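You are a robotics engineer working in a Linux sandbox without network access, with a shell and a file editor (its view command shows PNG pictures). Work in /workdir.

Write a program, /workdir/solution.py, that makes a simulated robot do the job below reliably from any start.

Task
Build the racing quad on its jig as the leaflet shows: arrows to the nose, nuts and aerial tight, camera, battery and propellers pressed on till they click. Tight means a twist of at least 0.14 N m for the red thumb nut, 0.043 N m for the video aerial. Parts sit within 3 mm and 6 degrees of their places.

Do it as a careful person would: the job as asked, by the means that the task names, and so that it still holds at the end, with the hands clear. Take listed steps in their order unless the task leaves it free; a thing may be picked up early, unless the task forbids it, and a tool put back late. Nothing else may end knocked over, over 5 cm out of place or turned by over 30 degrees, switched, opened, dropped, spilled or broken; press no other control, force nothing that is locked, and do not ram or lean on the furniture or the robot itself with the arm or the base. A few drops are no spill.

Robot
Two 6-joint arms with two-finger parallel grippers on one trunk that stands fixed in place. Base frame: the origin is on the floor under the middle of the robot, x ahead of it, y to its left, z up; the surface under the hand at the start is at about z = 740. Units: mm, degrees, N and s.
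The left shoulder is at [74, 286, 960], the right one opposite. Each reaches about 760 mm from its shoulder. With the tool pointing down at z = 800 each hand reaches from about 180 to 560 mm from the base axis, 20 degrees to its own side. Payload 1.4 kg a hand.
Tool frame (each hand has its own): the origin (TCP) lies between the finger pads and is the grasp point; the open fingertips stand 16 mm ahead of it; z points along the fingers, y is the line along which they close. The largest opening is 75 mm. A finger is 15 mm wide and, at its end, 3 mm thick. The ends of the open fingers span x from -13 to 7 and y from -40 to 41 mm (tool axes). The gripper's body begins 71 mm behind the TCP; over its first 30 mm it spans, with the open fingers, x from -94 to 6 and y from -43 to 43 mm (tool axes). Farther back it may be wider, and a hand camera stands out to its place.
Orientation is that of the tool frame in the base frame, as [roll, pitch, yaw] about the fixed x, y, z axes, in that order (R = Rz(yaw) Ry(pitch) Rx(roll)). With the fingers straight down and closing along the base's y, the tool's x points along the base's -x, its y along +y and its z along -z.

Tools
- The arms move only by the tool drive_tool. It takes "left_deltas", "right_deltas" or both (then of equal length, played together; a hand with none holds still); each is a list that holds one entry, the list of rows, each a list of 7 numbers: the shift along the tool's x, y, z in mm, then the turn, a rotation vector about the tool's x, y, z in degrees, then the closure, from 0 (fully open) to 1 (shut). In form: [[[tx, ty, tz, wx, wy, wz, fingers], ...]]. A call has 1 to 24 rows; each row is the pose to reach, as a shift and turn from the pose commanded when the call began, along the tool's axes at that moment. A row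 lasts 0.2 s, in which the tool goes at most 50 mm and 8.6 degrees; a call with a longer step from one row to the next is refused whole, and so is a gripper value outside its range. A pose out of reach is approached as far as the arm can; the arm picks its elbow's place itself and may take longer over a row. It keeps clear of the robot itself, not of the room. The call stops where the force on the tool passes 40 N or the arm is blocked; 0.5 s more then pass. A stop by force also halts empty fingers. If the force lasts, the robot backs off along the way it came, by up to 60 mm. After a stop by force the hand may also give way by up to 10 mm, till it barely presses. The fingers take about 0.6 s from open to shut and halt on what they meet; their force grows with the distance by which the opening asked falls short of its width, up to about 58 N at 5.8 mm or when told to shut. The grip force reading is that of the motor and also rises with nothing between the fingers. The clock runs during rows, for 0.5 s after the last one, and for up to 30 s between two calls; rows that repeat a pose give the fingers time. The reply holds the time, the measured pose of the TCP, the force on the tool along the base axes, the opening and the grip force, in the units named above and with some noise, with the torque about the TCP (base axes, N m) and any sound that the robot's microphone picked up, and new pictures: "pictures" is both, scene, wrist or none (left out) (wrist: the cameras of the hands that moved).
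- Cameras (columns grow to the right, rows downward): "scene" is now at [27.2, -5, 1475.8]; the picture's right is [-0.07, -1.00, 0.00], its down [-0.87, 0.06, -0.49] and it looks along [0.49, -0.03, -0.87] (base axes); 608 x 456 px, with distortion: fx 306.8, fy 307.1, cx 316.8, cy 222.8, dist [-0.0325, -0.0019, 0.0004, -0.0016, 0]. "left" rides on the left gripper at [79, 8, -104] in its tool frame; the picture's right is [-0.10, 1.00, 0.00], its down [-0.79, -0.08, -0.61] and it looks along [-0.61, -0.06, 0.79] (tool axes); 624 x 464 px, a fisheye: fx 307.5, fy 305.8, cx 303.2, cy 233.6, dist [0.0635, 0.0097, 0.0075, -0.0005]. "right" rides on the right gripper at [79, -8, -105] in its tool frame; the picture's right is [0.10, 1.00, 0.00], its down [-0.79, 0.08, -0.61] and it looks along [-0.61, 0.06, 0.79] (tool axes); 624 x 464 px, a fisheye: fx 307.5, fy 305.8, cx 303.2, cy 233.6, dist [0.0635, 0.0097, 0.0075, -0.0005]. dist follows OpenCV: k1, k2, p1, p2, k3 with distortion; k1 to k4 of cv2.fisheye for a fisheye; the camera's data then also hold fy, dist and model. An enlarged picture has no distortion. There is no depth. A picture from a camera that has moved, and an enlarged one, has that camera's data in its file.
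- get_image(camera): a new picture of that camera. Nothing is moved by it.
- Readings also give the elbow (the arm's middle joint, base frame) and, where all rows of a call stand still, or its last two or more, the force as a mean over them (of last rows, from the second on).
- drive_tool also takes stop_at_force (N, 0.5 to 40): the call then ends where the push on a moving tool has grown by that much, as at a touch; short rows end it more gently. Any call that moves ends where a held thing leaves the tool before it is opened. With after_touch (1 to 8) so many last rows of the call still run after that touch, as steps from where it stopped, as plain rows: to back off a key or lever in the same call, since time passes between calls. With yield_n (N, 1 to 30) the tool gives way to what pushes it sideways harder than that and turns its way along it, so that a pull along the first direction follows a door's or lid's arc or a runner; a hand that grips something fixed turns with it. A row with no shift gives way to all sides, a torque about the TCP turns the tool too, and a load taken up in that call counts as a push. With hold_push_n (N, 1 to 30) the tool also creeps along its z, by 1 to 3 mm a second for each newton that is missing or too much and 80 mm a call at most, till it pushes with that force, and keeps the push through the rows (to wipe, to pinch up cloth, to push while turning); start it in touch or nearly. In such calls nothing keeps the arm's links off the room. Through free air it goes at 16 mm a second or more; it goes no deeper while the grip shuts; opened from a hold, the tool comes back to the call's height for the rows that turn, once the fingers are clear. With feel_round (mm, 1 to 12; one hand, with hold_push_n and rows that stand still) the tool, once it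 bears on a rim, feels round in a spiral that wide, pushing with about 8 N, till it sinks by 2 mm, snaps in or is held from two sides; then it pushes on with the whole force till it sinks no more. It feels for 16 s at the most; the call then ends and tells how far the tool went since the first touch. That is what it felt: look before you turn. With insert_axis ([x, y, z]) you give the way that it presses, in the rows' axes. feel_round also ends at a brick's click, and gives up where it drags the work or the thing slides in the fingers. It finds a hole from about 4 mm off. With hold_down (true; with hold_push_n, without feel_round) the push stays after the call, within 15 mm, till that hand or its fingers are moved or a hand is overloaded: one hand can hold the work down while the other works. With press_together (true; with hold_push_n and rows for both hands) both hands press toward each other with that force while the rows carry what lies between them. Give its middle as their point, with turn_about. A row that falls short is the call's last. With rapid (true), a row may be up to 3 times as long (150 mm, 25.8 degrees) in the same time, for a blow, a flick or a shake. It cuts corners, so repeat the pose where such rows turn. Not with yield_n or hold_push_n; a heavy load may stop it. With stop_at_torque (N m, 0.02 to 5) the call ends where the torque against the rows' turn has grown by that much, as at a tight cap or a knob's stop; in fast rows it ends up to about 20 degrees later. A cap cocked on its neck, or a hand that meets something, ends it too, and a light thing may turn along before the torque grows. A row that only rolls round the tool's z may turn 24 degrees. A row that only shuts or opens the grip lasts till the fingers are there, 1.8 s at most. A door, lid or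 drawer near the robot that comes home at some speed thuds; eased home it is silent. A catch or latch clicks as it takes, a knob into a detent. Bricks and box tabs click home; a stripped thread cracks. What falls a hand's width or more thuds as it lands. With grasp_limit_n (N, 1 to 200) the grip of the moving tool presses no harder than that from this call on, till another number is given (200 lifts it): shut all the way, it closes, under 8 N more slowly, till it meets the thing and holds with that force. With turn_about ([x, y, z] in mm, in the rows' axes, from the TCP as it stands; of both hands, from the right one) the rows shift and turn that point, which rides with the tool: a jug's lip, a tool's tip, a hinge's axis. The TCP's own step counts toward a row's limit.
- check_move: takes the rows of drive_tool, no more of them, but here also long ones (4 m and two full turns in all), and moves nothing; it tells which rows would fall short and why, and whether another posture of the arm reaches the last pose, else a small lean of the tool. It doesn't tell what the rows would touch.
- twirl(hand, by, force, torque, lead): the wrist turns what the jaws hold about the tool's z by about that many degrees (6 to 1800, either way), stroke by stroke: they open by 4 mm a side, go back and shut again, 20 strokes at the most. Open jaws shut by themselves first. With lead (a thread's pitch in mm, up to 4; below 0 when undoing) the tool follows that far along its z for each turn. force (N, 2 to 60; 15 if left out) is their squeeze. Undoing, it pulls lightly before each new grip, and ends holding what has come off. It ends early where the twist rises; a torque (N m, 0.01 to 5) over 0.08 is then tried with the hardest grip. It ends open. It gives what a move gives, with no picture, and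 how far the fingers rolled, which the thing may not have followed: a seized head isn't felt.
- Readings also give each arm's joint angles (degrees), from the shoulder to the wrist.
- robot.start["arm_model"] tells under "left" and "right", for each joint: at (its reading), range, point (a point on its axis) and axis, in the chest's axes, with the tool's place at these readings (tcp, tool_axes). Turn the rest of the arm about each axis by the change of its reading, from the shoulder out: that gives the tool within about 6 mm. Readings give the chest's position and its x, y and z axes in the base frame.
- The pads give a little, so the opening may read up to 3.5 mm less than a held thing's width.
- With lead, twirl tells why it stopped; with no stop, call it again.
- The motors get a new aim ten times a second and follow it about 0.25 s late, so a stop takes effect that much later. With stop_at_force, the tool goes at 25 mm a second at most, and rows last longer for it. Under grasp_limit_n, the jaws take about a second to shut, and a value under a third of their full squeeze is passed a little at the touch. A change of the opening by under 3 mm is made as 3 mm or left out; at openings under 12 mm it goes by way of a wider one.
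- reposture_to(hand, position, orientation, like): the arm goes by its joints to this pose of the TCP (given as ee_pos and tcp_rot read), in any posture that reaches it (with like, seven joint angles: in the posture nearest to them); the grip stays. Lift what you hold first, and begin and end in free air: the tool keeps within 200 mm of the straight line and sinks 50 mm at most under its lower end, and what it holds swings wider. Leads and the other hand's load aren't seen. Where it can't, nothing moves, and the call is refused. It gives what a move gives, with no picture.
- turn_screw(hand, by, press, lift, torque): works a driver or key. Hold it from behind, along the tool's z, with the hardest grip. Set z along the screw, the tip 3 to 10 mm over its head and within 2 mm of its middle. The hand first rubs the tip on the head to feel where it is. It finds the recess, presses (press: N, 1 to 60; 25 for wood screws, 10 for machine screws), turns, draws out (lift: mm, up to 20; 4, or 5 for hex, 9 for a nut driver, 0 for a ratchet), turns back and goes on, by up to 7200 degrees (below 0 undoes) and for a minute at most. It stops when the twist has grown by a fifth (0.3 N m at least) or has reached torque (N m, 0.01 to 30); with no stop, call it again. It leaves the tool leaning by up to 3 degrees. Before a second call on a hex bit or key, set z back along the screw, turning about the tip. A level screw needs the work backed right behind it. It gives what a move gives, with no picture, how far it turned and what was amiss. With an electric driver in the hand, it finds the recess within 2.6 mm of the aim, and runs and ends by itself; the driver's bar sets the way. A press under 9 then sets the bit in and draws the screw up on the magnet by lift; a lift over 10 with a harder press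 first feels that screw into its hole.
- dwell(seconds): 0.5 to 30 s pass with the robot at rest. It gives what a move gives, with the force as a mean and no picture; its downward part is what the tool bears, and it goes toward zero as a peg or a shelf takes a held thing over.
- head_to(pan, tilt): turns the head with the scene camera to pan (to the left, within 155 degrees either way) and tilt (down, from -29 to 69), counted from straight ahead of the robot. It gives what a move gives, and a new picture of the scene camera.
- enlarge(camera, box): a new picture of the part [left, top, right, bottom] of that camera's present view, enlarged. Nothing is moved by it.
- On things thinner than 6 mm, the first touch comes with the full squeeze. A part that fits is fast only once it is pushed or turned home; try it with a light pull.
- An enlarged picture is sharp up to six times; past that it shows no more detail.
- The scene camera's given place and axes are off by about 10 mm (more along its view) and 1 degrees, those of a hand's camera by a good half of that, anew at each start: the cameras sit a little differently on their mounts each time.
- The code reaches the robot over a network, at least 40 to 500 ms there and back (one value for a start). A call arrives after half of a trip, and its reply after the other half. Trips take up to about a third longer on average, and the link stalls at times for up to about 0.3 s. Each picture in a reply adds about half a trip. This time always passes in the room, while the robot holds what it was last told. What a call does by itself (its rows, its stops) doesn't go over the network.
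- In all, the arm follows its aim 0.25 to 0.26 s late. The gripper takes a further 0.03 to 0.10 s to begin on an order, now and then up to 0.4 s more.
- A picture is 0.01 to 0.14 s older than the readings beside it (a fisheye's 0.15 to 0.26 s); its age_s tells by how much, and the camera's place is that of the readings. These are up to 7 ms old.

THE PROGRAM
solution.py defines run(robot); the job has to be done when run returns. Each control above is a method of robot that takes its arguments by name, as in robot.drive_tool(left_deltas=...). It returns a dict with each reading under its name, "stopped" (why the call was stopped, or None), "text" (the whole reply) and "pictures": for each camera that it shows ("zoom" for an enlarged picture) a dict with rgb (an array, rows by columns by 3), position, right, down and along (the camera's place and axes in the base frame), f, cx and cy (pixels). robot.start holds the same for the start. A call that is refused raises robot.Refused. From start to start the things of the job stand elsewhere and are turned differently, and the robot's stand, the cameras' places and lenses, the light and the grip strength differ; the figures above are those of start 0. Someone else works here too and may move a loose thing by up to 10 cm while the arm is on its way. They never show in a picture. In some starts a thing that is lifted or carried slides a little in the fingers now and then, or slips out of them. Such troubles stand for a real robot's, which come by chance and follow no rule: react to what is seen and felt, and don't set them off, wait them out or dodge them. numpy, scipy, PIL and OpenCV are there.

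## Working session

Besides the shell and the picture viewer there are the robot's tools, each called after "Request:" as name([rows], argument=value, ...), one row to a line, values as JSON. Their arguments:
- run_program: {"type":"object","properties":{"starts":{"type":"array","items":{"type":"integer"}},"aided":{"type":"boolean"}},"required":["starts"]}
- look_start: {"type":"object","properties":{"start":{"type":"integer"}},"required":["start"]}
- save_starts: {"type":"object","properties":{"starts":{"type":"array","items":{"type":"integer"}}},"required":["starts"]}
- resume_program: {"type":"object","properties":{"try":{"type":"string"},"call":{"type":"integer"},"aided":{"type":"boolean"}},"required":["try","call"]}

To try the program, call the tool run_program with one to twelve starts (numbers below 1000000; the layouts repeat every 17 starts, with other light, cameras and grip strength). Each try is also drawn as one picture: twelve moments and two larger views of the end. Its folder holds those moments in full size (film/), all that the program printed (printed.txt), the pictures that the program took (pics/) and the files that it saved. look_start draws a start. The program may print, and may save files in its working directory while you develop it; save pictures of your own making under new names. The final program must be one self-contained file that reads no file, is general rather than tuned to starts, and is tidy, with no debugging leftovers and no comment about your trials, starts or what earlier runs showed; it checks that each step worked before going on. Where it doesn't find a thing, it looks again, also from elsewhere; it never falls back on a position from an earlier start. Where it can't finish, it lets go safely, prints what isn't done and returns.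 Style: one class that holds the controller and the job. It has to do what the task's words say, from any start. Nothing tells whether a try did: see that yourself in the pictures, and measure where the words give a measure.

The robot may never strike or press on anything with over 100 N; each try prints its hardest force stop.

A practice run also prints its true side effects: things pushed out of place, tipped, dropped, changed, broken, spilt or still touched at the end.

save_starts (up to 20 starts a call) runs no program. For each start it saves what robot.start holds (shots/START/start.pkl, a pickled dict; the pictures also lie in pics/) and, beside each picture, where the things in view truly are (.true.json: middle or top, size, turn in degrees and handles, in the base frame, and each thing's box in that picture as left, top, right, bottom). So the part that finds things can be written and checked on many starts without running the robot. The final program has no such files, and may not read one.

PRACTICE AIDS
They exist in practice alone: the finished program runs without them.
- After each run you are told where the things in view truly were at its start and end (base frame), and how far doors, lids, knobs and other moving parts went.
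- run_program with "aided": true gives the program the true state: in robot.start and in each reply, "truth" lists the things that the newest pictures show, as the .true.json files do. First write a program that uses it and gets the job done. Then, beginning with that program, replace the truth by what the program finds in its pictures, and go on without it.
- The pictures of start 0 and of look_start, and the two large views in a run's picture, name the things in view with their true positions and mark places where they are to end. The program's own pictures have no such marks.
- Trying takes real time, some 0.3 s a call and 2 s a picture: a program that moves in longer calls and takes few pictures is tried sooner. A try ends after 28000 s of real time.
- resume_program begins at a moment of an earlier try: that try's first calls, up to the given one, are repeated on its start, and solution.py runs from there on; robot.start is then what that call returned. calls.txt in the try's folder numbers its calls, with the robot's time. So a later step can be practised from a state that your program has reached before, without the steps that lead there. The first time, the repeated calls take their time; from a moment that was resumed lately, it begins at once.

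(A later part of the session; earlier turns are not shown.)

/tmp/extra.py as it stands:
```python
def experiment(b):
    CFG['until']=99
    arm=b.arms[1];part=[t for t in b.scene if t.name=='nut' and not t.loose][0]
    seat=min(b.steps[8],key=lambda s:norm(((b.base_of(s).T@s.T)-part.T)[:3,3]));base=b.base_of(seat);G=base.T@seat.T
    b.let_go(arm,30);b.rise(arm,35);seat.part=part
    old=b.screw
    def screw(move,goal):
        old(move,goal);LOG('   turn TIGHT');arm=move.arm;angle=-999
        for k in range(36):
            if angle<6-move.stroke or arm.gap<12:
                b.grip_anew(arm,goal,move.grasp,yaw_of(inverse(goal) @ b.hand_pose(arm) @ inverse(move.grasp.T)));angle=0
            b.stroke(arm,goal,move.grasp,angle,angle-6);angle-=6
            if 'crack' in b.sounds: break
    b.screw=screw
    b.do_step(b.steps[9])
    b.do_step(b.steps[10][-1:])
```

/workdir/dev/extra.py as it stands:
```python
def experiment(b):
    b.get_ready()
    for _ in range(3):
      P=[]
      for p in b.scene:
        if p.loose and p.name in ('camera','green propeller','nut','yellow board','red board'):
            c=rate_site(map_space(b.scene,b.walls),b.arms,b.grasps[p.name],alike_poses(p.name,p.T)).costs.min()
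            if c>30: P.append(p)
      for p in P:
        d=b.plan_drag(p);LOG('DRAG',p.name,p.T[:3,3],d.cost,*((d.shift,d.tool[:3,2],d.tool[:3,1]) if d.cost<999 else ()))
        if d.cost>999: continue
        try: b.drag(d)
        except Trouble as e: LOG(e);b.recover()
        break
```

```bash
cd /workdir && cat src/g_planning.py src/g_steps.py src/c_parts.py
```

```text
# ---------------------------------------------------------------- room for the hand

CELL, FAR = 1.25, 75.0
PEDESTAL_X, PEDESTAL_Z = 170.0, 895.0


def map_space(scene, walls):
    """For each millimetre of height, a map of how far it is to the nearest thing that stands so high."""
    things = [thing for thing in scene if thing.name != "leaflet"]
    corners = [carry(thing.T, thing.form.corners)[:, :2] for thing in things]
    origin = np.vstack(corners).min(0) - FAR
    tops = np.zeros(((np.vstack(corners).max(0) + FAR - origin) / CELL).astype(int), np.float32)
    for thing, outline in zip(things, corners):
        low, high = ((np.array([outline.min(0), outline.max(0)]) - origin) / CELL).astype(int)
        cells = np.mgrid[low[0]:high[0] + 2, low[1]:high[1] + 2].reshape(2, -1)
        eye = thing.T[:3, 3] + 20000 * UP
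        rays = unit(np.c_[origin + CELL * cells.T, np.full(cells.shape[1], TABLE_Z)] - eye)
        depth = cast(thing.form, carry(inverse(thing.T), eye), rays @ thing.T[:3, :3])[0]
        tops[tuple(cells)] = np.maximum(tops[tuple(cells)], eye[2] + rays[:, 2] * depth - TABLE_Z)
    gaps = np.empty((int(tops.max()) + 2, *tops.shape), np.uint8)
    for level, layer in enumerate(gaps):
        layer[:] = np.minimum(cv2.distanceTransform((tops <= level).view(np.uint8), cv2.DIST_L2, 3), FAR / CELL) * CELL * 3
    return Record(origin=origin, gaps=gaps, walls=walls)


def room(space, points, radii):
    """Two least gaps of a set of balls: the level one to the things, and half that to the walls and the robot's pedestal."""
    level = np.floor(points[..., 2] - radii - TABLE_Z - 0.2).astype(int)
    cells = np.clip((points[..., :2] - space.origin) / CELL + 0.5, 0, np.array(space.gaps.shape[1:]) - 1).astype(int)
    gap = np.where(level < 0, 0, space.gaps[level.clip(0, len(space.gaps) - 1), cells[..., 0], cells[..., 1]] / 3 - CELL / 2)
    clear = np.maximum(points[..., 0] - PEDESTAL_X, points[..., 2] - PEDESTAL_Z)
    for middle, normal, half_width in space.walls:
        clear = np.minimum(clear, np.maximum((middle - points) @ normal, np.abs((middle - points) @ unit(np.cross(UP, normal))) - half_width))
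    return np.array([(gap - radii).min(-1), (clear - radii - 3).min(-1) / 2])


def hand_balls():
    """The hand as balls (x, y, z, radius, share of the opening that is added to y)."""
    balls = []
    for z in (*np.arange(16, -10, -2.5), *np.arange(-12, -57, -5.5)):
        _, back, inner, thickness, _ = [np.interp(-z, -FINGER[:, 0], column) for column in FINGER.T]
        radius = max(0.0, -9 - z) * 0.09
        for x in np.linspace(back - 1, 7, int((8 - back) / (2.5 + radius)) + 1):
            balls += [(x, y * side, z, radius, side / 2) for y in (inner + radius, thickness) for side in (1, -1)]
    balls += [(x, y, z, 8, 0) for x in np.linspace(-91, 3, 10) for y in np.linspace(-40, 40, 9) for z in (-72,)]
    balls += [(x, y, -98, 8, 0) for x in (-91, -44, 3) for y in (-40, 0, 40)]
    balls += [(-44, 0, -115, 38, 0), (-44, 0, -160, 46, 0), (10, 0, -130, 22, 0), (48, 0, -122, 22, 0), (83, 0, -109, 23, 0)]
    return np.array(balls).T


HAND_BALLS = hand_balls()


def hand_room(space, tools, openings):
    """The room around the hand at each of these poses."""
    x, y, z, radii, share = HAND_BALLS
    y = y + share * np.reshape(openings, (-1, 1))
    local = np.stack(np.broadcast_arrays(x, y, z), -1)
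    return room(space, local @ tools[:, :3, :3].transpose(0, 2, 1) + tools[:, None, :3, 3], radii)


def arm_room(space, side, postures):
    return room(space, links_of(side, postures)[1], np.array([55, 50, 48, 38]))


def joint_room(postures):
    return np.minimum(postures - LOWEST, HIGHEST - postures).min(-1)


# ---------------------------------------------------------------- grasps
# A grasp is a pose of the tool in the part's frame.  Only the firm ones are used to seat a part.

PAD = np.array([(x, 0, z) for z in np.arange(16, -1, -0.5) for x in np.arange(6, -6.3 - 0.83 * (16 - z), -0.5)])
PITCHES = (0, 12, -12, 22, -22, 32, -32, 40, -40, 47)
REGRASP_COST = 14.0


def grasps_at(point, yaws, width, floor, handicap=0.0):
    """Grasps from above whose pads meet at a point of the part, with the fingertips at the height floor.
    At yaw 0 they close along the part's y."""
    grasps = []
    for pitch in PITCHES:
        R = DOWN @ turn("y", -pitch)
        pad = PAD @ R.T
        lift = floor - pad[:, 2].min()
        middle = pad[np.abs(pad[:, 2] + lift - point[2]) < 0.6, 0].mean()
        grasps += [Record(T=flat(*point[:2], 0, yaw + half) @ pose((-middle, 0, lift), R), width=width, cost=handicap, firm=True, rough=False)
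                   for yaw in yaws for half in (0, 180)]
    return grasps


def grasps_round(point, axis, width, depth):
    """Grasps from all sides that close along one of the part's axes, with the point that deep between the pads."""
    onto = {"x": turn("z", 90), "y": np.eye(3), "z": turn("x", 90)}[axis]
    angles = [quarter + angle for quarter in (0, 90, 180, 270) for angle in (0, 15, 30, 39, 43, 47, 51, 60, 75)]
    return [Record(T=pose(point, onto @ turn("YZ", (angle, half))) @ pose((0, 0, depth - 16)), width=width, cost=1.0, firm=False,
                   rough=False) for angle in angles for half in (0, 180)]


def make_grasps():
    plate = grasps_at((0, 0, 29), (45, 135), 46.1, 21)
    for i in (-1, 1):
        plate += grasps_at((STACK * i, 0, 29), [0], 33.5, 21, 1) + grasps_at((0, STACK * i, 29), [90], 33.5, 21, 1)
    arm = grasps_at((MOTOR, 0, 14), range(0, 180, 15), 25, 9, 16)
    for x, handicap in (14, 1.5), (26, 0.3), (38, 0), (52, 1.5):
        arm += grasps_at((x, 0, 3.8), [0], 14, 1.3, handicap)
    board = grasps_at((0, 0, 7), (45, 135), 50.2, 2.5) + grasps_at((0, 0, 3.6), (0, 90), 36.4, 1.5, 5)
    propeller = grasps_at((0, 0, 6), (0,), 14, 2) + grasps_at((0, 0, 6), (-15, 15), 14, 2, 1) + grasps_at((0, 0, 6), (-28, 28), 14, 2, 3)
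    camera = grasps_at((0, 0, 20.5), [0], 19.2, 15.5) + grasps_round((4.3, 0, 19.5), "x", 27.8, 3.5)
    camera += grasps_round((0, 0, 13), "y", 19.2, 3.5) + grasps_round((0, 0, 13.15), "z", 26.3, 3.5)
    return {"bottom plate": plate, "green arm": arm, "purple arm": arm,
            "red board": board, "blue board": board, "yellow board": board, "camera": camera,
            "sleeve": grasps_at((0, 0, 34), [0], 12, 26),
            "top plate": grasps_at((0, 0, 5.5), [0], 38, 1),
            "nut": grasps_at((0, 0, 10), [0], 19.4, 5.5),
            "aerial": grasps_at((0, 0, 59), [0], 17.8, 52),
            "green propeller": propeller, "purple propeller": propeller,
            "battery": grasps_at((0, 0, 18), [0], 31, 11.5) + grasps_at((0, 0, 18), [90], 59.8, 11.5, 1)}


def pinches_on(part):
    """Rough grasps from many sides, on any piece of a part as it lies.  The part may turn in them."""
    turns = part.T[:3, :3].T @ np.array([turn("z", yaw) @ DOWN @ turn("yx", (-pitch, lean)) for yaw in range(0, 360, 15)
                                         for pitch in (0, 15, -15, 30, -30, 42) for lean in (0, 10, -10, 19, -19, 27, -27)])
    grasps = []
    for piece, middle in zip(part.form.solids, part.form.middles):
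        rates = np.array([1, -1])[:, None, None] * (turns[:, :, 1] @ piece.faces[:, :3].T)
        ends = -(piece.faces @ (*middle, 1)) / np.maximum(rates, 1e-6)
        square = np.take_along_axis(rates, ends.argmin(2)[..., None], 2).min((0, 2))
        for R, (ahead, behind), squareness in zip(turns, ends.min(2).T, square):
            if squareness > 0.83 and 4 < ahead + behind < 60 and np.ptp(piece.corners @ part.T[2, :3]) > 4.5:
                grasps += [Record(T=pose(middle, R) @ pose((0, (ahead - behind) / 2, depth - 16)), width=ahead + behind, firm=False,
                                  rough=True, cost=20 - depth + 50 * (1 - squareness) + norm(middle - part.form.middle) / 10)
                           for depth in (0.5, 3, 6)]
    return grasps


def alike_poses(name, T):
    """The poses in which a part is the same as in T."""
    return np.array([T @ flat(0, 0, 0, yaw) for yaw in range(0, 360, KINDS[name].period or 15)])


def rate_grasps(space, arm, tools, widths, lift):
    """The cost of having the hand at each pose and up to lift above it, and how wide it had best open there.
    At width 0 the fingers stay shut."""
    costs, openings = np.full(len(tools), np.inf), widths + 0.0
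    above = raised(tools, lift)
    above[:, :2, 3] += 7 * unit((tools[:, :3, 3] - shoulder_of(arm.side))[:, :2])
    postures = posture_for(arm, np.array([tools, above]))
    spare = joint_room(postures).min(0)
    able = np.nonzero((spare > 2) & (arm_room(space, arm.side, postures).min((0, 1)) > 0) & (tools[:, 2, 2] < -0.5)
                      & (np.abs(tools[:, 2, 1]) * np.sign(widths) < 0.5))[0]
    able = able[hand_room(space, tools[able], widths[able]).min(0) > -0.7]
    if len(able):
        tried = np.minimum(widths[able] + np.array([[16], [12], [9], [6.5]]) * np.sign(widths[able]), 75)
        gaps = np.array([hand_room(space, tools[able], opening).min(0) for opening in tried])
        openings[able] = tried[gaps.argmax(0), np.arange(len(able))]
        gap, reach = gaps.max(0), norm((tools[able, :3, 3] - shoulder_of(arm.side))[:, :2])
        costs[able] = np.where(gap > 0.9, 0.8 * np.maximum(5 - gap, 0) ** 2, np.inf) + 7 * (1 + tools[able, 2, 2])
        costs[able] += np.maximum(14 - spare[able], 0) ** 2 / 30 + np.maximum(reach - 480, 0) ** 2 / 2000
    return costs, openings


def rate_site(space, arms, grasps, poses, lift=65, turning=False):
    """For each arm and grasp, the best of the alike poses of a part, its cost and the opening there.
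    For turning, the hand has to be free to make a clockwise stroke from that pose."""
    tools = (poses[:, None] @ np.array([grasp.T for grasp in grasps])).reshape(-1, 4, 4)
    widths = np.tile([grasp.width for grasp in grasps], len(poses))
    rated = np.array([rate_grasps(space, arm, tools, widths, lift) for arm in arms])
    costs, openings = rated.reshape(len(arms), 2, len(poses), -1).transpose(1, 2, 0, 3)
    strokes = np.zeros_like(costs)
    if turning:
        steps = np.arange(3, 11)
        runs = np.maximum.accumulate([np.roll(costs, k, 0) for k in range(11)])[steps] + 50 / steps[:, None, None, None] - 5
        costs, strokes = runs.min(0), steps[runs.argmin(0)] * 360 / len(poses)
    best = costs.argmin(0)
    openings, strokes = (np.take_along_axis(values, best[None], 0)[0] for values in (openings, strokes))
    return Record(costs=costs.min(0), poses=poses[best], openings=openings, strokes=strokes)


def footprint(form, T):
    """Some points of a shape's plan, just over its lowest point."""
    points = carry(T, form.edges[::len(form.edges) // 50, :3])
    return points * (1, 1, 0) + (carry(T, form.corners)[:, 2].min() + 1) * UP


def on_table(table, point, margin):
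    return cv2.pointPolygonTest(table[:, :2].astype(np.float32), tuple(point[:2]), True) > margin


def free_places(space, table, name, form, attitudes, spots=2):
    """Poses in which a part can be laid down on the bare table, at a few spots that both hands reach."""
    grid = np.mgrid[table[:, 0].min():table[:, 0].max():15, table[:, 1].min():table[:, 1].max():15].reshape(2, -1).T
    grid = np.array([(*p, TABLE_Z) for p in grid if on_table(table, p, 25 + form.radius / 2)])
    rests = np.array([flat(0, 0, 0, yaw) @ resting(form, attitude) for attitude in attitudes
                      for yaw in np.arange(0, 360 if any(attitude) else KINDS[name].period or 1, 22.5)])
    feet = np.array([footprint(form, T) for T in rests])
    gaps = np.array([room(space, grid[:, None] + foot, 0).min(0) for foot in feet])
    reach = np.max([norm((grid - shoulder_of(side))[:, :2]) for side in SIDES], 0)
    merit = gaps.clip(0, 50).mean(0) - 0.2 * np.maximum(reach - 480, 0) - 0.4 * np.maximum(290 - grid[:, 0], 0)
    places = []
    for _ in range(spots):
        k = merit.argmax()
        places += [shifted(T, grid[k]) for T in rests[gaps[:, k] > 9]]
        merit = merit - 100 * (norm(grid - grid[k]) < 110)
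    return places


def first_move(arms, grasps, start, goal, stops=()):
    """The first of the cheapest moves that take a part from one rated site to another, by way of stops."""
    handicaps = np.array([grasp.cost for grasp in grasps])
    finish = goal.costs + [0 if grasp.firm else np.inf for grasp in grasps]
    onward = finish[None]
    for _ in range(4 if stops else 0):
        holding = onward.min(0) + handicaps
        onward = np.array([finish] + [stop.costs + REGRASP_COST + (stop.costs + holding).min() for stop in stops])
    costs = start.costs + handicaps + onward
    site, *choice = np.unravel_index(costs.argmin(), costs.shape)
    end, choice = [goal, *stops][site], tuple(choice)
    return Record(cost=costs.min(), final=end is goal, arm=arms[choice[0]], grasp=grasps[choice[1]], start=start.poses[choice],
                  goal=end.poses[choice], opening=start.openings[choice], release=end.openings[choice], stroke=end.strokes[choice])


def touches_on(part):
    """Poses of the shut hand whose fingertips bear on a part's top, over its centre."""
    spot = carry(part.T, part.form.centre)
    eye = spot + 20000 * UP
    rays = unit(spot + 3 * np.c_[CORNERS, np.zeros(4)] - eye)
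    spot[2] = eye[2] + (rays[:, 2] * trace([part], eye, rays)[0]).max()
    return np.array([pose(spot, turn("z", yaw) @ DOWN @ turn("yx", (-pitch, lean))) @ pose((-6 * np.sign(pitch), 0, -16))
                     for yaw in range(0, 360, 15) for pitch in (0, 20, -20, 35, -35, 45) for lean in (0, 15, -15, 30, -30, 42, -42)])


def best_drag(space, others, table, arms, grasps, part):
    """The best way to drag a part, under shut fingertips, to where it is easily grasped.
    They bear on it behind its centre, so that it doesn't tip."""
    touches, foot = touches_on(part), footprint(part.form, part.T)
    fitness = [rate_grasps(space, arm, raised(touches, 3.5), np.zeros(len(touches)), 65)[0] for arm in arms]
    handicaps = np.array([grasp.cost if grasp.firm else REGRASP_COST for grasp in grasps])
    best = Record(cost=np.inf)
    for bearing in range(0, 360, 20):
        shifts = np.arange(0, 141, 7)[:, None] * turn("z", bearing)[:, 0]
        gaps = room(others, foot + shifts[:, None], 0)
        crowding = np.cumsum(np.maximum(np.minimum(gaps[:, :1], 3) - gaps, 0).sum(0))
        for k in (6, 10, 15, 20):
            place = shifted(part.T, shifts[k])
            cost = crowding[k] + k / 4 + np.maximum(15 - gaps[:, k].min(), 0)
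            if cost > min(best.cost, 40) or not on_table(table, carry(place, part.form.middle), 20 + part.form.radius / 2):
                continue
            cost += (rate_site(others, arms, grasps, alike_poses(part.name, place)).costs + handicaps).min()
            for arm, order in zip(arms, np.argsort(fitness)):
                tools = shifted(touches[order[:30]], -shifts[1] / 2)
                costs = np.max([rate_grasps(others if j else space, arm, shifted(tools, shifts[j] + 3.5 * UP), np.zeros(30), 55)[0]
                                for j in (0, k // 3, 2 * k // 3, k)], 0)
                if cost + costs.min() < best.cost:
                    best = Record(cost=cost + costs.min(), arm=arm, part=part, tool=tools[costs.argmin()], shift=shifts[k])
    return best


# ---------------------------------------------------------------- ways through the air

def park_posture(side):
    return np.array([10 * SIDES[side], -20, 90, 75, 0, 0.0])


def line(a, b, stride):
    """Poses from a to b, b included, no farther apart than stride mm or a fifth as many degrees."""
    change = step_of(inverse(a) @ b)
    count = int(max(norm(change[:3]), 5.5 * norm(change[3:])) / stride) + 1
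    return [a @ pose_of(change * (k + 1) / count) for k in range(count)]


def within_reach(arm, T):
    """The pose, drawn towards the shoulder as far as the joints need."""
    inward = unit((shoulder_of(arm.side) - T[:3, 3]) * (1, 1, 0))
    drawn = np.array([shifted(T, pull * inward) for pull in range(0, 120, 3)])
    return drawn[np.minimum(joint_room(posture_for(arm, drawn)), 2).argmax()]


def way_between(space, arm, start, goal, opening, load):
    """Postures that lead from one pose of the hand to another, as low as is safe, or None.
    The load is given as points in the tool frame."""
    def least_room(postures):
        tools = true_tool(arm, links_of(arm.side, postures)[0], arm.errors)
        gaps = [hand_room(space, tools, opening), arm_room(space, arm.side, postures) + 4]
        if len(load):
            gaps.append(room(space, load @ tools[:, :3, :3].transpose(0, 2, 1) + tools[:, None, :3, 3], 8) + 8)
        return np.min(gaps, 0), tools[:, :3, 3]

    low, best = min(start[2, 3], goal[2, 3]), (-3, None)
    for height, pull in sorted(((h, p) for h in range(0, 200, 15) for p in (0, 0.1, 0.2, 0.35, 0.6)), key=lambda c: c[0] + 200 * c[1]):
        ends = [within_reach(arm, raised(T, max(0, low + height - T[2, 3]))) for T in (start, goal)]
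        a, b = posture_for(arm, np.array(ends))
        share = np.linspace(0, 1, 2 + int(np.abs(b - a).max() / 2))[:, None]
        middle = a + (b - a) * share
        middle[:, 1:4] += (park_posture(arm.side) - middle)[:, 1:4] * pull * np.sin(np.pi * share) ** 0.7
        way = np.vstack([posture_for(arm, np.array(line(start, ends[0], 15))), middle,
                         posture_for(arm, np.array(line(ends[1], goal, 15)))])
        gaps, places = least_room(way)
        wanted = [gaps[:, [k]] - 2 + np.outer((1 / 12, 0), norm(places - places[k])) for k in (0, -1)]
        margin = (gaps - np.minimum(np.min(wanted, 0), 9)).min()
        if margin >= 0:
            return way
        best = max(best, (margin, way), key=lambda option: option[0])
    return best[1]


# ---------------------------------------------------------------- the leaflet's steps
# A seat names a part, the seat whose part carries it (none for the jig), its pose on that part, how far
# above that pose it meets its guides, and how it is made fast.  The seats of a step are filled in any order.

def seat_for(name, base, x, y, z, yaw, guide_top, fastening=None):
    return Record(name=name, base=base, T=flat(x, y, z, yaw), entry=guide_top - z, fastening=fastening, part=None)


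def make_steps():
    plate = seat_for("bottom plate", None, 0, 0, 22, 0, 30.4)
    arms = [seat_for("green arm" if i == j else "purple arm", plate, STACK * i, STACK * j, 2.5, np.degrees(np.arctan2(j, i)), 43.1)
            for i, j in CORNERS]
    top = seat_for("top plate", plate, 0, 0, 44.5, 0, 56.8)
    return [[plate], arms,
            *[[seat_for(f"{colour} board", plate, 0, 0, 7.5 + 12 * k, 0, 43.1)] for k, colour in enumerate(("red", "blue", "yellow"))],
            [seat_for("camera", plate, 77.1, 0, 2.5, 0, 16.2, "click")],
            [seat_for("sleeve", plate, STUD * i, 0, 2.5, 0, 56.8) for i in (-1, 1)], [top],
            [seat_for("nut", plate, STUD * i, 0, 46.5, 0, 56.8, "thread") for i in (-1, 1)],
            [seat_for("aerial", plate, SOCKET, 0, 14.5, 0, 23.6, "thread")],
            [seat_for(arm.name.replace("arm", "propeller"), arm, MOTOR, 0, 20, 0, 30, "click") for arm in arms]
            + [seat_for("battery", top, 0, 0, 2, 0, 11, "click")]]

# ---------------------------------------------------------------- the kit
# Each part's frame has its origin on its underside, z up, and x towards the nose (an arm's: towards its motor).

TABLE_BLUE, WOOD, GREY, BLACK = (130, 168, 198), (182, 170, 136), (104, 111, 123), (28, 30, 33)
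ORANGE, RED, BLUE, YELLOW = (190, 96, 40), (150, 30, 30), (30, 72, 155), (170, 138, 30)
GREEN, PURPLE, TEAL, BRASS = (48, 127, 58), (86, 45, 148), (26, 125, 132), (180, 128, 30)
WHITE, SILVER, STEEL, DARK_STEEL = (195, 202, 207), (225, 228, 235), (172, 180, 192), (75, 80, 88)
SLATE, PIN = (88, 112, 142), (48, 51, 56)
CORNERS = ((1, 1), (-1, 1), (-1, -1), (1, -1))
STACK, STUD, SOCKET, MOTOR = 15.25, 52.0, -78.0, 83.1
LEAFLET_LEAN = 20


def jig_shape():
    return shape([
        box(-95, 95, -95, 95, 0, 6, WOOD, 0.5),
        box(-86, 86, -14, 14, 6, 22, GREY, 0.5),
        *[disc(74 * i, 74 * j, 11, 6, 24.5, GREY, 0.3) for i, j in CORNERS],
        *[lathed(38 * i, 8, [(2, 22), (2, 25.9), (0.9, 30.4)], GREY) for i in (-1, 1)],
        *arrow(8, 25, 42, -70, 4.4, 12.3, 6, ORANGE)])


def bottom_plate_shape():
    wing = [(34, 18), (31.8, 27.8), (30.2, 30.4), (27.5, 31)]
    wing += [(-x, y) for x, y in wing[::-1]]
    c0, c1, cw, ch, wall = 64.6, 89.6, 12.8, 16.2, 2.9
    x0, x1, x2, x3, e0, e1 = -88, -70, 75, 91, 12, 14
    return shape([
        slab([(x0, -e0), (x1, -19), (x2, -19), (x3, -e1), (x3, e1), (x2, 19), (x1, 19), (x0, e0)], 0, 2.5, BLACK),
        slab(wing + [(-x, -y) for x, y in wing], 0, 2.5, BLACK),
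        *[lathed(STACK * i, STACK * j, [(1.5, 2.5), (1.5, 38.5), (0.65, 43.1)], PIN) for i, j in CORNERS],
        *[lathed(25.5 * i, 25.5 * j, [(2, 2.5), (2, 7.9), (0.8, 11.6)], PIN) for i, j in CORNERS],
        *[disc(STUD * i, 0, 2.5, 2.5, 44.5, PIN) for i in (-1, 1)],
        *[lathed(STUD * i, 0, [(2.5, 44.5), (2.5, 55.3), (1.5, 56.8)], STEEL) for i in (-1, 1)],
        box(SOCKET - 8, SOCKET + 8, -9, 9, 2.5, 14.5, (135, 137, 138), 1.2),
        lathed(SOCKET, 0, [(3, 14.5), (3, 22.1), (2, 23.6)], BRASS),
        box(c0, c1, cw - wall, cw, 2.5, ch, ORANGE, 0.3), box(c0, c1, -cw, wall - cw, 2.5, ch, ORANGE, 0.3),
        box(c0, c0 + wall, wall - cw, cw - wall, 2.5, ch, ORANGE, 0.3),
        box(c1 - wall, c1, wall - cw, cw - wall, 2.5, 8.3, ORANGE, 0.3)],
        [(38 * i, 8, 2.4, 0, 2.5) for i in (-1, 1)])


def arm_shape(colour):
    return shape([
        box(-7, MOTOR - 10, -7, 7, 0, 5, colour, 0.3),
        disc(MOTOR, 0, 13.7, 0, 5, colour, 0.3),
        disc(MOTOR, 0, 11, 5, 8.5, DARK_STEEL),
        disc(MOTOR, 0, 12.5, 8.5, 10.6, STEEL), disc(MOTOR, 0, 12.5, 10.6, 16, colour),
        lathed(MOTOR, 0, [(12.5, 16), (12.5, 19.1), (11.9, 20)], STEEL),
        lathed(MOTOR, 0, [(2.4, 20), (2.4, 27.4), (1, 30)], (140, 144, 150)),
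        box(19, 26, -4, 4, 5, 6.4, BLACK, 0.3),
        box(26, MOTOR - 10, -2.3, 2.3, 5, 6.8, BLACK, 0.6)],
        [(0, 0, 1.7, 0, 5), (14.45, 0, 2.2, 0, 5)])


def board_shape(colour, ink):
    h, z0, z1, top = 18.2, 2.5, 4.1, 11.5
    return shape([
        slab(rounded(h, h, 3), z0, z1, colour),
        box(-10.6, 10.6, -10.2, 10.2, z1, top, colour, 0.5),
        *[disc(STACK * i, STACK * j, 3.55, 0, 12, BLACK, 0.3) for i, j in CORNERS],
        box(-17.2, -12.3, -6, 6, z1, 6.8, WHITE, 0.3), box(12.3, 17.2, -6, 6, z1, 6.8, BLACK, 0.3),
        *arrow(-8.6, 0, 8.7, 0, 2.3, 6.3, top, ink)],
        [(STACK * i, STACK * j, 1.9, 0, 12) for i, j in CORNERS])


def top_plate_shape():
    return shape([
        slab(rounded(63, 19, 8), 0, 2, BLACK),
        *[box(-22, 22, *sorted((16 * i, 19 * i)), 2, 11, ORANGE, 0.5) for i in (-1, 1)],
        *[box(*sorted((30.5 * i, 33.5 * i)), -9, 9, 2, 7, ORANGE, 0.5) for i in (-1, 1)]],
        [(STUD * i, 0, 3, 0, 2) for i in (-1, 1)])


def sleeve_shape():
    return shape([disc(0, 0, 6, 0, 42, SILVER, 0.5)], [(0, 0, 2.7, 0, 42)])


def nut_shape():
    return shape([disc(0, 0, 7.1, 0, 4.1, BLACK), disc(0, 0, 9.7, 4.1, 14, RED, 0.3)], [(0, 0, 2.8, 0, 14)])


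def aerial_shape():
    z0, z1 = 11.5, 50.7
    return shape([disc(0, 0, 6, 0, z0, BRASS, 0.5), disc(0, 0, 2.7, z0, z1, BLACK),
                  lathed(0, 0, [(8.9, z1), (8.9, 66.6), (7.1, 68.6)], TEAL)])


def camera_shape():
    lens = moved(disc(0, 0, 5.9, 9.6, 18.2, BLACK, 0.5), pose((0, 0, 18.1), turn("y", 90)))
    return shape([box(-9.6, 9.6, -9.6, 9.6, 0, 26.3, WHITE, 1.2), lens])


def battery_shape():
    l, w, z = 29.9, 15.5, 26
    return shape([box(-l, l, -w, w, 0, z, SLATE, 1.8), box(1.5 - l, l - 1.5, -10.9, -6.4, z - 0.3, z + 0.05, WHITE)])


def propeller_shape(colour, twist):
    stations = [(6, 3.2, 2.6), (14.9, 5.9, 2.9), (25.5, 6.9, 2.6),
                (39.4, 5.6, 1.6), (51.1, 1.3, 0.3)]
    blade = faceted([(x, w * i, 4.7 + h * i * twist + k) for x, w, h in stations for i in (-1, 1) for k in (-0.2, 0.2)], colour)
    return shape([disc(0, 0, 7, 0, 10, colour, 0.4), blade, moved(blade, flat(0, 0, 0, 180))], [(0, 0, 2.5, 0, 10)])


def tray_shape():
    return shape([box(-70, 70, -75, 75, 0, 4, WOOD, 0.5), *[box(x - 3.4, x + 3.4, -70, 70, 4, 14, WOOD, 0.5) for x in (-46.6, 46.6)]])


def rack_shape():
    return shape([box(-75, 75, -16, 16, 0, 6, WOOD, 0.5)])


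def leaflet_shape():
    return shape([moved(box(0, 3, -205, 205, 0, 285, WHITE), pose(rotation=turn("y", LEAFLET_LEAN)))])


def make_forms():
    return {"jig": jig_shape(), "bottom plate": bottom_plate_shape(), "top plate": top_plate_shape(),
            "green arm": arm_shape(GREEN), "purple arm": arm_shape(PURPLE),
            "red board": board_shape(RED, WHITE), "blue board": board_shape(BLUE, WHITE),
            "yellow board": board_shape(YELLOW, BLACK), "sleeve": sleeve_shape(), "nut": nut_shape(),
            "aerial": aerial_shape(), "camera": camera_shape(), "battery": battery_shape(),
            "green propeller": propeller_shape(GREEN, 1), "purple propeller": propeller_shape(PURPLE, -1),
            "tray": tray_shape(), "rack": rack_shape(), "leaflet": leaflet_shape()}
```

```bash
cd /workdir && cat src/f_finding.py dev/hook.py
```

```text
# ---------------------------------------------------------------- finding things by their colours

PALETTE = np.array([TABLE_BLUE, WOOD, GREY, BLACK, ORANGE, RED, BLUE, YELLOW, GREEN, PURPLE, TEAL, WHITE, SLATE], float)
SHADES = tone([PALETTE, np.vstack([0.9 * PALETTE[0], 0.6 * PALETTE[1:]])]).reshape(-1, 3) * (0.55, 1, 1)
TABLE, TAKEN, PALE = 0, len(PALETTE), [2, 11, 12]

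# What it counts to see one label (column) where another (row) is expected.
CREDIT = np.eye(TAKEN, TAKEN + 1)
CREDIT[:, TABLE], CREDIT[:, TAKEN] = -1, 0.1
CREDIT[np.ix_(PALE, PALE)] = 0.4 + 0.6 * np.eye(3)
CREDIT[PALE, TABLE] = -0.5
CREDIT[1, 3:5] = 0.4  # the plates may cover the wood

# Each kind's number, its chief colour, the turn after which it looks the same, the heights it may
# stand on, and the attitudes (roll, pitch) in which it may rest besides upright.
ON_ITS_SIDES, UPSIDE_DOWN = [(90, 0), (-90, 0)], [(180, 0)]
KINDS = {name: Record(count=count, colour=colour, period=period, heights=heights, attitudes=attitudes)
         for name, count, colour, period, heights, attitudes in [
    ("jig", 1, WOOD, 360, [0], []), ("tray", 1, WOOD, 180, [0], []), ("rack", 1, WOOD, 180, [0], []),
    ("top plate", 1, BLACK, 180, [0, 14], []), ("bottom plate", 1, BLACK, 360, [0, 14], []),
    ("green arm", 2, GREEN, 360, [0], []), ("purple arm", 2, PURPLE, 360, [0], []),
    ("red board", 1, RED, 360, [0], []), ("blue board", 1, BLUE, 360, [0], []), ("yellow board", 1, YELLOW, 360, [0], []),
    ("green propeller", 2, GREEN, 180, [0], []), ("purple propeller", 2, PURPLE, 180, [0], []),
    ("battery", 1, WHITE, 360, [0], []), ("aerial", 1, TEAL, 0, [0, 6], []), ("nut", 2, RED, 0, [0], []),
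    ("camera", 1, WHITE, 360, [0], ON_ITS_SIDES + UPSIDE_DOWN + [(0, -90)]), ("sleeve", 2, WHITE, 0, [0, 6], [])]}
WOODEN = ("jig", "tray", "rack")

# The turns about x and z after which a thing looks nearly the same.
TWINS = {"jig": [(0, 180)], "camera": [(180, 0)], "nut": [(180, 0)],
         **{f"{colour} board": [(0, 90), (0, 180), (0, 270)] for colour in ("red", "blue", "yellow")}}


def nearest_colour(tones):
    nearness = (tones * (0.55, 1, 1)).astype(np.float32) @ SHADES.T.astype(np.float32) - dot(SHADES, SHADES).astype(np.float32) / 2
    return (nearness.argmax(-1) % len(PALETTE)).astype(np.uint8)


def table_tone(view):
    """The table's tone, taken from the bluest of the brighter pixels."""
    tones = view.tones[::4, ::4].reshape(-1, 3)
    tones = tones[tones[:, 0] > np.percentile(tones[:, 0], 60)]
    blueness = -tones[:, 1] - tones[:, 2]
    return np.median(tones[blueness > np.percentile(blueness, 90)], 0)


def label_colours(view, table):
    tones = view.tones - table + tone(TABLE_BLUE)
    view.labels = np.vstack([nearest_colour(rows) for rows in np.array_split(tones, 16)])


def trimmed(mask, width):
    return cv2.morphologyEx(mask.astype(np.uint8), cv2.MORPH_OPEN, np.ones((width, width)))


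def table_patch(view, table):
    """A mask of the table's bare top."""
    difference = view.tones - table
    mask = trimmed((norm(difference[..., 1:]) < 0.13) & (difference[..., 0] > -0.65), 3)
    _, patches, stats, _ = cv2.connectedComponentsWithStats(mask)
    return patches == 1 + stats[1:, cv2.CC_STAT_AREA].argmax()


def outline_of(mask):
    hull = cv2.convexHull(cv2.findNonZero(mask.astype(np.uint8)))
    return cv2.approxPolyDP(hull, 2.0, True)[:, 0].astype(float)


def find_leaflet(view, patch, form):
    """The leaflet stands where the table's far rim runs straight across."""
    columns = np.nonzero(patch.any(0))[0][::4]
    rim = on_plane(view, np.c_[columns, patch.argmax(0)[columns]], TABLE_Z)
    level_with = np.abs(rim[:, :1] - rim[:, 0]) < 6
    T = pose(np.median(rim[level_with[level_with.sum(1).argmax()]], 0))
    leaflet = body("leaflet", form, T, lying(T))
    fit([view], [leaflet], [], 30)
    return leaflet


def long_edges(outline):
    """The long edges of an outline on the table, each as its middle and its outward normal."""
    for a, b in zip(outline, np.roll(outline, -1, 0)):
        normal = unit(np.cross(b - a, UP))
        if norm(b - a) > 300:
            yield (a + b) / 2, normal * np.sign(normal @ (a - outline.mean(0)))


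def inside(view, points):
    """A mask of the hull of some points in the picture."""
    return cv2.fillConvexPoly(np.zeros_like(view.labels), cv2.convexHull(pixels(view, points).round().astype(np.int32)), 1)


def stitch(pictures):
    """One picture from enlargements of the same view."""
    f = max(p["f"] for p in pictures)
    starts = np.array([-np.array([p["cx"], p["cy"]]) / p["f"] for p in pictures])
    ends = starts + [(np.array(p["rgb"].shape[1::-1]) - 1) / p["f"] for p in pictures]
    width, height = ((ends.max(0) - starts.min(0)) * f).astype(int)
    rgb = np.zeros((height, width, 3), np.uint8)
    for p, start in zip(pictures, starts):
        warp = np.c_[np.eye(2) * f / p["f"], (start - starts.min(0)) * f]
        cv2.warpAffine(p["rgb"], warp, (width, height), rgb, cv2.INTER_LINEAR, cv2.BORDER_TRANSPARENT)
    return dict(pictures[0], rgb=rgb, f=f, cx=-starts[:, 0].min() * f, cy=-starts[:, 1].min() * f)


def silhouette(view, form, T, count):
    """Some pixels that the shape would cover, and their colour labels."""
    corners = pixels(view, carry(T, form.corners))
    low, high = corners.min(0), corners.max(0)
    stride = max(1.0, np.sqrt(cv2.contourArea(cv2.convexHull(corners.astype(np.float32))) / count))
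    uv = np.stack(np.meshgrid(*[np.arange(a + stride / 2, b, stride) for a, b in zip(low, high)]), -1).reshape(-1, 2)
    depth, colour, _ = cast(form, carry(inverse(T), view.T[:3, 3]), sight_lines(view, uv) @ T[:3, :3])
    return uv[np.isfinite(depth)], nearest_colour(tone(colour[np.isfinite(depth)]))


def agreement(view, uv, expected):
    """From -1 to 1: how well the picture shows the expected labels at these pixels."""
    column, row = np.moveaxis(np.clip(uv + 0.5, 0, view.size - 1).astype(int), -1, 0)
    return CREDIT[expected, view.labels[row, column]].mean(-1)


def take_pixels(view, thing):
    """Marks the pixels that a found thing explains."""
    for piece in thing.form.solids:
        own = view.labels == nearest_colour(tone(piece.colour)) if thing.name in WOODEN else True
        view.labels[(cv2.dilate(inside(view, carry(thing.T, piece.corners)), np.ones((3, 3))) > 0) & own] = TAKEN


def blobs(view, colour, form):
    """The boxes of the patches of a colour that are large enough to be a piece of the shape."""
    _, _, stats, centres = cv2.connectedComponentsWithStats(trimmed(view.on_table & (view.labels == nearest_colour(tone(colour))), 3))
    scales = view.f / norm(on_plane(view, centres, TABLE_Z) - view.T[:3, 3])
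    large = [k for k in 1 + np.argsort(-stats[1:, 4]) if stats[k, 4] > 0.05 * (form.radius * scales[k]) ** 2]
    return [(stats[k, :2], stats[k, :2] + stats[k, 2:4], scales[k]) for k in large[:8]]


def resting(form, attitude):
    """The shape's pose when it rests in an attitude at height 0, with its middle over the origin."""
    R = turn("xy", attitude)
    return pose((*-(R @ form.middle)[:2], -(form.corners @ R[2]).min()), R)


def guesses(view, form, kind, attitude):
    """Rough poses at which the shape's colours agree with the picture's, each with the height it stands on."""
    rest, found = resting(form, attitude), []
    level = carry(rest, form.middle)[2]
    for low, high, scale in blobs(view, kind.colour, form):
        margin = 0.3 * form.radius * scale
        stride = max(1.5 * scale, np.sqrt(np.prod(high - low + 2 * margin) / 900))
        spots = np.stack(np.meshgrid(*[np.arange(a - margin, b + margin, stride) for a, b in zip(low, high)]), -1).reshape(-1, 2)
        middle = on_plane(view, (low + high) / 2, TABLE_Z + level) - level * UP
        for yaw in np.arange(0, 360 if attitude[0] % 180 else kind.period or 1, 10 if form.radius > 40 else 15):
            uv, expected = silhouette(view, form, flat(*middle, yaw) @ rest, 120)
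            merit = agreement(view, uv + (spots - (low + high) / 2)[:, None], expected)
            found.append((merit.max(), spots[merit.argmax()], yaw))
    distinct = []
    for merit, spot, yaw in sorted(found, key=lambda guess: -guess[0]):
        alike = [abs(wrap(yaw - turned)) for other, turned in distinct if norm(spot - other) < form.radius * scale]
        if merit > 0.1 and len(alike) < 3 and min(alike, default=180) > 25:
            distinct.append((spot, yaw))
    return [(flat(*on_plane(view, spot, TABLE_Z + level + height) - level * UP, yaw) @ rest, height)
            for spot, yaw in distinct[:6] for height in kind.heights]


def heights_under(thing, scene):
    """How high above the table the other things are, under the points of a thing's foot."""
    foot = carry(thing.T, thing.form.edges[:, :3])
    foot = foot[foot[:, 2] < foot[:, 2].min() + 1.2]
    eye = foot.mean(0) + 20000 * UP
    rays = unit(foot - eye)
    return eye[2] + rays[:, 2] * trace([other for other in scene if other is not thing], eye, rays)[0] - TABLE_Z


def rate(view, thing):
    return thing.score + agreement(view, *silhouette(view, thing.form, thing.T, 600))


def lying(T):
    """The spread of a pose that is free to slide and turn on a level surface."""
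    return level_spread(T, 20, 0.2, 0.2, 20)


def leaning_poses(view, thing):
    """Poses that look much like the thing's, but with one side raised."""
    middle = carry(thing.prior, thing.form.middle)
    for lean in (0, 0), (10, 0), (-10, 0), (0, 7), (0, -7):
        raised_middle = on_plane(view, pixels(view, middle), middle[2] + thing.form.radius / 12)
        yield pose(raised_middle, thing.prior[:3, :3] @ turn("xy", lean)) @ pose(-thing.form.middle)


def find(view, name, form, scene):
    """The likeliest thing of this kind in the picture, or None."""
    def rated(T, spread, handicap):
        thing = body(name, form, T, spread)
        fit([view], [thing], scene, reach_for(view, thing, 3 + form.radius / 10), 200)
        thing.merit = thing.score + agreement(view, *silhouette(view, form, thing.T, 600)) - handicap
        return thing

    holes = [rack.T @ pose((x, 0, 6)) for rack in scene if rack.name == "rack" and name == "sleeve" for x in (-55, 0, 55)]
    found = [rated(T, lying(T), 0) for T in holes if all(norm(T[:3, 3] - other.T[:3, 3]) > 5 for other in scene)]
    for attitude in [(0, 0)] + KINDS[name].attitudes:
        for T, height in guesses(view, form, KINDS[name], attitude):
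            under = heights_under(body(name, form, T), [b for b in scene if b.name in WOODEN])
            if abs(under.max() - height) < 3 or (height == 0 and np.median(under) < 1):
                found.append(rated(T, lying(T), 0.02 * any(attitude)))
    best = max(found, key=lambda thing: thing.merit, default=None)
    if best and best.score < 0.7 and name not in WOODEN:
        leaning = [rated(T, level_spread(T, 20, 4, 6, 20), 8 / form.radius) for T in leaning_poses(view, best)]
        best = max([best] + leaning, key=lambda thing: thing.merit)
    return best if best and best.merit > 0.75 and best.score > 0.3 else None


def best_twin(view, thing, scene):
    """Of the poses in which the thing looks much the same, takes the one whose edges show best; tells if that is a new one."""
    middle = pose(thing.form.middle)
    twins = [seek(view, body(thing.name, thing.form, thing.T @ middle @ pose(rotation=turn("xz", angles)) @ inverse(middle)),
                  [other for other in scene if other is not thing], level_spread(thing.T, 2, 0.3, 0.3, 2), 2)
             for angles in [(0, 0)] + TWINS.get(thing.name, [])]
    best = max(twins, key=lambda twin: twin.score + 0.02 * (twin is twins[0]))
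    if DEBUG: print(short(thing.name), [round(100 * t.score) for t in twins], end=' ')
    if best is not twins[0]:
        settle(thing, best.T, thing.spread)
    return best is not twins[0]


def take_stock(view, forms, scene, kinds):
    """Adds to the scene what the picture shows of these kinds and the scene lacks."""
    for name in kinds:
        while sum(thing.name == name for thing in scene) < KINDS[name].count:
            thing = find(view, name, forms[name], scene)
            if thing is None:
                break
            scene.append(thing)
            take_pixels(view, thing)


# ======== development harness
import pickle, json, os, time, traceback, io, sys
np.set_printoptions(precision=1, suppress=True, linewidth=220)
CFG = json.load(open('/workdir/dev/cfg.json'))
DEBUG = 0
def LOG(*a): print(*a, file=open('log.txt', 'a'))
class _P(pickle.Pickler):
    def persistent_id(self, o): return self.ids.get(id(o))
class _U(pickle.Unpickler):
    def persistent_load(self, k): return self.objs[k]
def _objs(b):
    d = {'f:' + n: f for n, f in b.forms.items()}; d.update(forms=b.forms, grasps=b.grasps, robot=b.robot); return d
def save_state(b, f, extra=None):
    p = _P(open(f, 'wb')); p.ids = {id(o): k for k, o in _objs(b).items()}; p.dump(({k: v for k, v in b.__dict__.items() if not callable(v)}, extra))
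def load_state(b, f):
    u = _U(open(f, 'rb')); u.objs = _objs(b); d, extra = u.load(); b.__dict__.update(d); return extra
class Spy:
    def __init__(s, robot, n=0): s.r, s.n, s.start, s.Refused = robot, n, robot.start, robot.Refused
    def __getattr__(s, name):
        def f(**k):
            r = getattr(s.r, name)(**k); s.n += 1; s.last = r
            if name not in ('enlarge', 'head_to', 'check_move', 'get_image'):
                h = k.get('hand') or ('left' if 'left_deltas' in k else 'right' if 'right_deltas' in k else 'left')
                rows = k.get(h + '_deltas', [[]])[0]
                odd = [l for l in r['text'].split('\n') if not l.startswith(('left', 'right', 'time', 'chest', 'head'))]
                LOG(f'  {s.n} {name[:5]} {h[0]} n{len(rows)}', ' '.join(f'{a[:9]}={b}' for a, b in k.items() if 'deltas' not in a and a not in ('hand', 'insert_axis')), np.array(r[h + '_ee_pos']),
                    'F', np.array(r[h + '_wrist_force']).round(0), *(('T', np.array(r[h + '_ft_torque']) * 100) if CFG.get('torque') else ()), 'o', r[h + '_opening'], 'g', r[h + '_grasp_force'], r['stopped'] or '', ' '.join(odd))
            return r
        return f
def overlay(view, things, scene):
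    im = np.clip(view.rgb, 0, 255).astype(np.uint8).copy()
    for t in things:
        s = visible_edges(view, t, scene, 300)
        if len(s.points) < 4: continue
        find_edges(s, 3); ok = (s.match > .25) & (np.abs(misses(s)[0]) < 1.5)
        for p, o in zip(pixels(view, carry(t.T, s.points)), ok): cv2.circle(im, (int(p[0] * 16), int(p[1] * 16)), 12, (0, 255, 0) if o else (255, 0, 255), -1, cv2.LINE_AA, 4)
    return im
def short(n): return ''.join(w[:2] for w in n.split())
class Dev(QuadBuilder):
    def enlarged(self, camera, low, high):
        p = super().enlarged(camera, low, high); self._pic = p; return p
    def look(self, arm, points, *a, **k):
        n = self.robot.n + 1; t0 = time.process_time(); grip = arm.grip; first = arm.first_grip; self._pic = None; self.__dict__.pop('_view', None)
        save_state(self, f'look{n}.pkl', (arm.side, points, a, k))
        try: return super().look(arm, points, *a, **k)
        finally:
            view = self.__dict__.pop('_view', None); self._pic = None
            if view is not None:
                others = [t for t in self.scene if t is not arm.held]
                e = inverse(view.prior) @ view.T; tip = step_of(arm.mount @ e @ inverse(arm.mount)); tip[:3] = (view.T @ inverse(arm.mount))[:3, :3] @ tip[:3]
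                shown = [t for t in self.scene if len(visible_edges(view, t, others, 30).points) > 3]
                LOG(f'  {n} LOOK f{view.f:.0f} {time.process_time() - t0:.1f}s tip', tip, ' '.join(f'{short(t.name)}{100 * t.score:.0f}' for t in shown if t.sought > 15),
                    *(('grip', step_of(arm.grip @ inverse(grip)), 'SLID' * (arm.first_grip is not first)) if arm.held else ()))
                cv2.imwrite(f'ov{n}.jpg', overlay(view, shown + [view.riders[0][0]], others)[..., ::-1])
    def zoom(self, arm, points):
        self._view = super().zoom(arm, points); return self._view
    def find_fingers(self, arm):
        super().find_fingers(arm); self.__dict__.pop('_view', None); LOG('mount', arm.side, step_of(arm.mount @ inverse(arm.given_mount)), step_of(inverse(arm.given_mount) @ arm.mount))
    def do_move(self, seats):
        k = self.__dict__.get('moves', 0); done = sum(s.part is not None for st in self.steps for s in st)
        self._pic = None; save_state(self, f'state{k}.pkl', self.robot.n); LOG(f'MOVE {k} done {done} call {self.robot.n}'); self.moves = k + 1
        if done >= CFG.get('until', 99): raise SystemExit
        try: super().do_move(seats)
        except Trouble as e: LOG('TROUBLE', e); raise
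    def pick(self, move, *a, **k):
        T = move.grasp.T; P = lambda T: round(np.degrees(np.arctan2(-T[2, 0], -T[2, 2])))
        LOG(' pick', move.part.name, move.arm.side, 'cost %.1f' % move.cost, 'final' if move.final else 'stop', 'w', move.grasp.width, 'at', T[:3, 3].round(), 'pitch', P(move.start @ T), P(move.goal @ T), 'open', move.opening, move.release, 'stroke', move.stroke, 'from', move.start[:3, 3].round(), 'to', move.goal[:3, 3].round())
        return super().pick(move, *a, **k)
    def insert(self, arm, seat, entry, *a, **k):
        super().insert(arm, seat, entry, *a, **k)
    def stroke(self, arm, goal, grasp, start, end, *a, **k):
        m = (self.hand_pose(arm) - goal @ flat(0, 0, 0, start) @ grasp.T)[:3, 3]
        stopped, lag = super().stroke(arm, goal, grasp, start, end, *a, **k)
        LOG(f"   turn {start:.0f} {yaw_of(inverse(goal) @ self.hand_pose(arm) @ inverse(grasp.T)):.0f} lag {lag:.1f} Tz {self.robot.last[arm.side + '_ft_torque'][2]} o {arm.gap}", m if start == 0 else '', 'STOP' * bool(stopped))
        return stopped, lag
    def is_on(self, arm, seat, goal):
        r = super().is_on(arm, seat, goal); LOG(' is_on', r, step_of(inverse(goal) @ self.held_pose(arm))); return r
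    def descend(self, arm, T, height, beyond=0):
        r = super().descend(arm, T, height, beyond); H = self.hand_pose(arm); out = unit((T[:3, 3] - shoulder_of(arm.side)) * (1, 1, 0))
        if not beyond: LOG('   miss', np.array([out, SIDES[arm.side] * np.cross(out, UP), UP]) @ (H - T)[:3, 3], step_of(H @ inverse(T))[3:], 'r%.0f' % norm((T[:3, 3] - shoulder_of(arm.side))[:2]))
        return r
    def survey(self, *a, **k):
        old = list(self.scene); super().survey(*a, **k)
        LOG('SURVEY gone', [short(t.name) for t in old if not any(t is x for x in self.scene)], 'new', ' '.join(f'{short(t.name)}{t.T[:3, 3].round().astype(int)}' + ('t%.0f' % tilt_of(t.T)) * bool(tilt_of(t.T) > 1) for t in self.scene if old and not any(t is x for x in old)), 'n', len(self.scene))
    def recover(self):
        try: super().recover()
        except Trouble as e: LOG('TROUBLE in recover', e); raise
    def get_ready(self):
        if not self.scene: super().get_ready()
exec(open('/workdir/dev/extra.py').read())
def run(robot):
    resumed = robot.start.get('time', 0) > 0 or 'arm_model' not in robot.start
    if resumed:
        start = pickle.load(open(f"/workdir/runs/{CFG['try']}/start.pkl", 'rb'))
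        spy = Spy(robot); spy.start = start; b = Dev(spy); spy.n = load_state(b, f"/workdir/runs/{CFG['try']}/{CFG['state']}.pkl")
        if CFG['state'].startswith('look'): spy.n = int(CFG['state'][4:]) - 1
    else:
        start = robot.start; b = Dev(Spy(robot))
    pickle.dump(start, open('start.pkl', 'wb'))
    try: (experiment if 'experiment' in globals() else Dev.run)(b)
    except SystemExit: pass
    except Exception: LOG(traceback.format_exc()); print(traceback.format_exc()[-120:])
```

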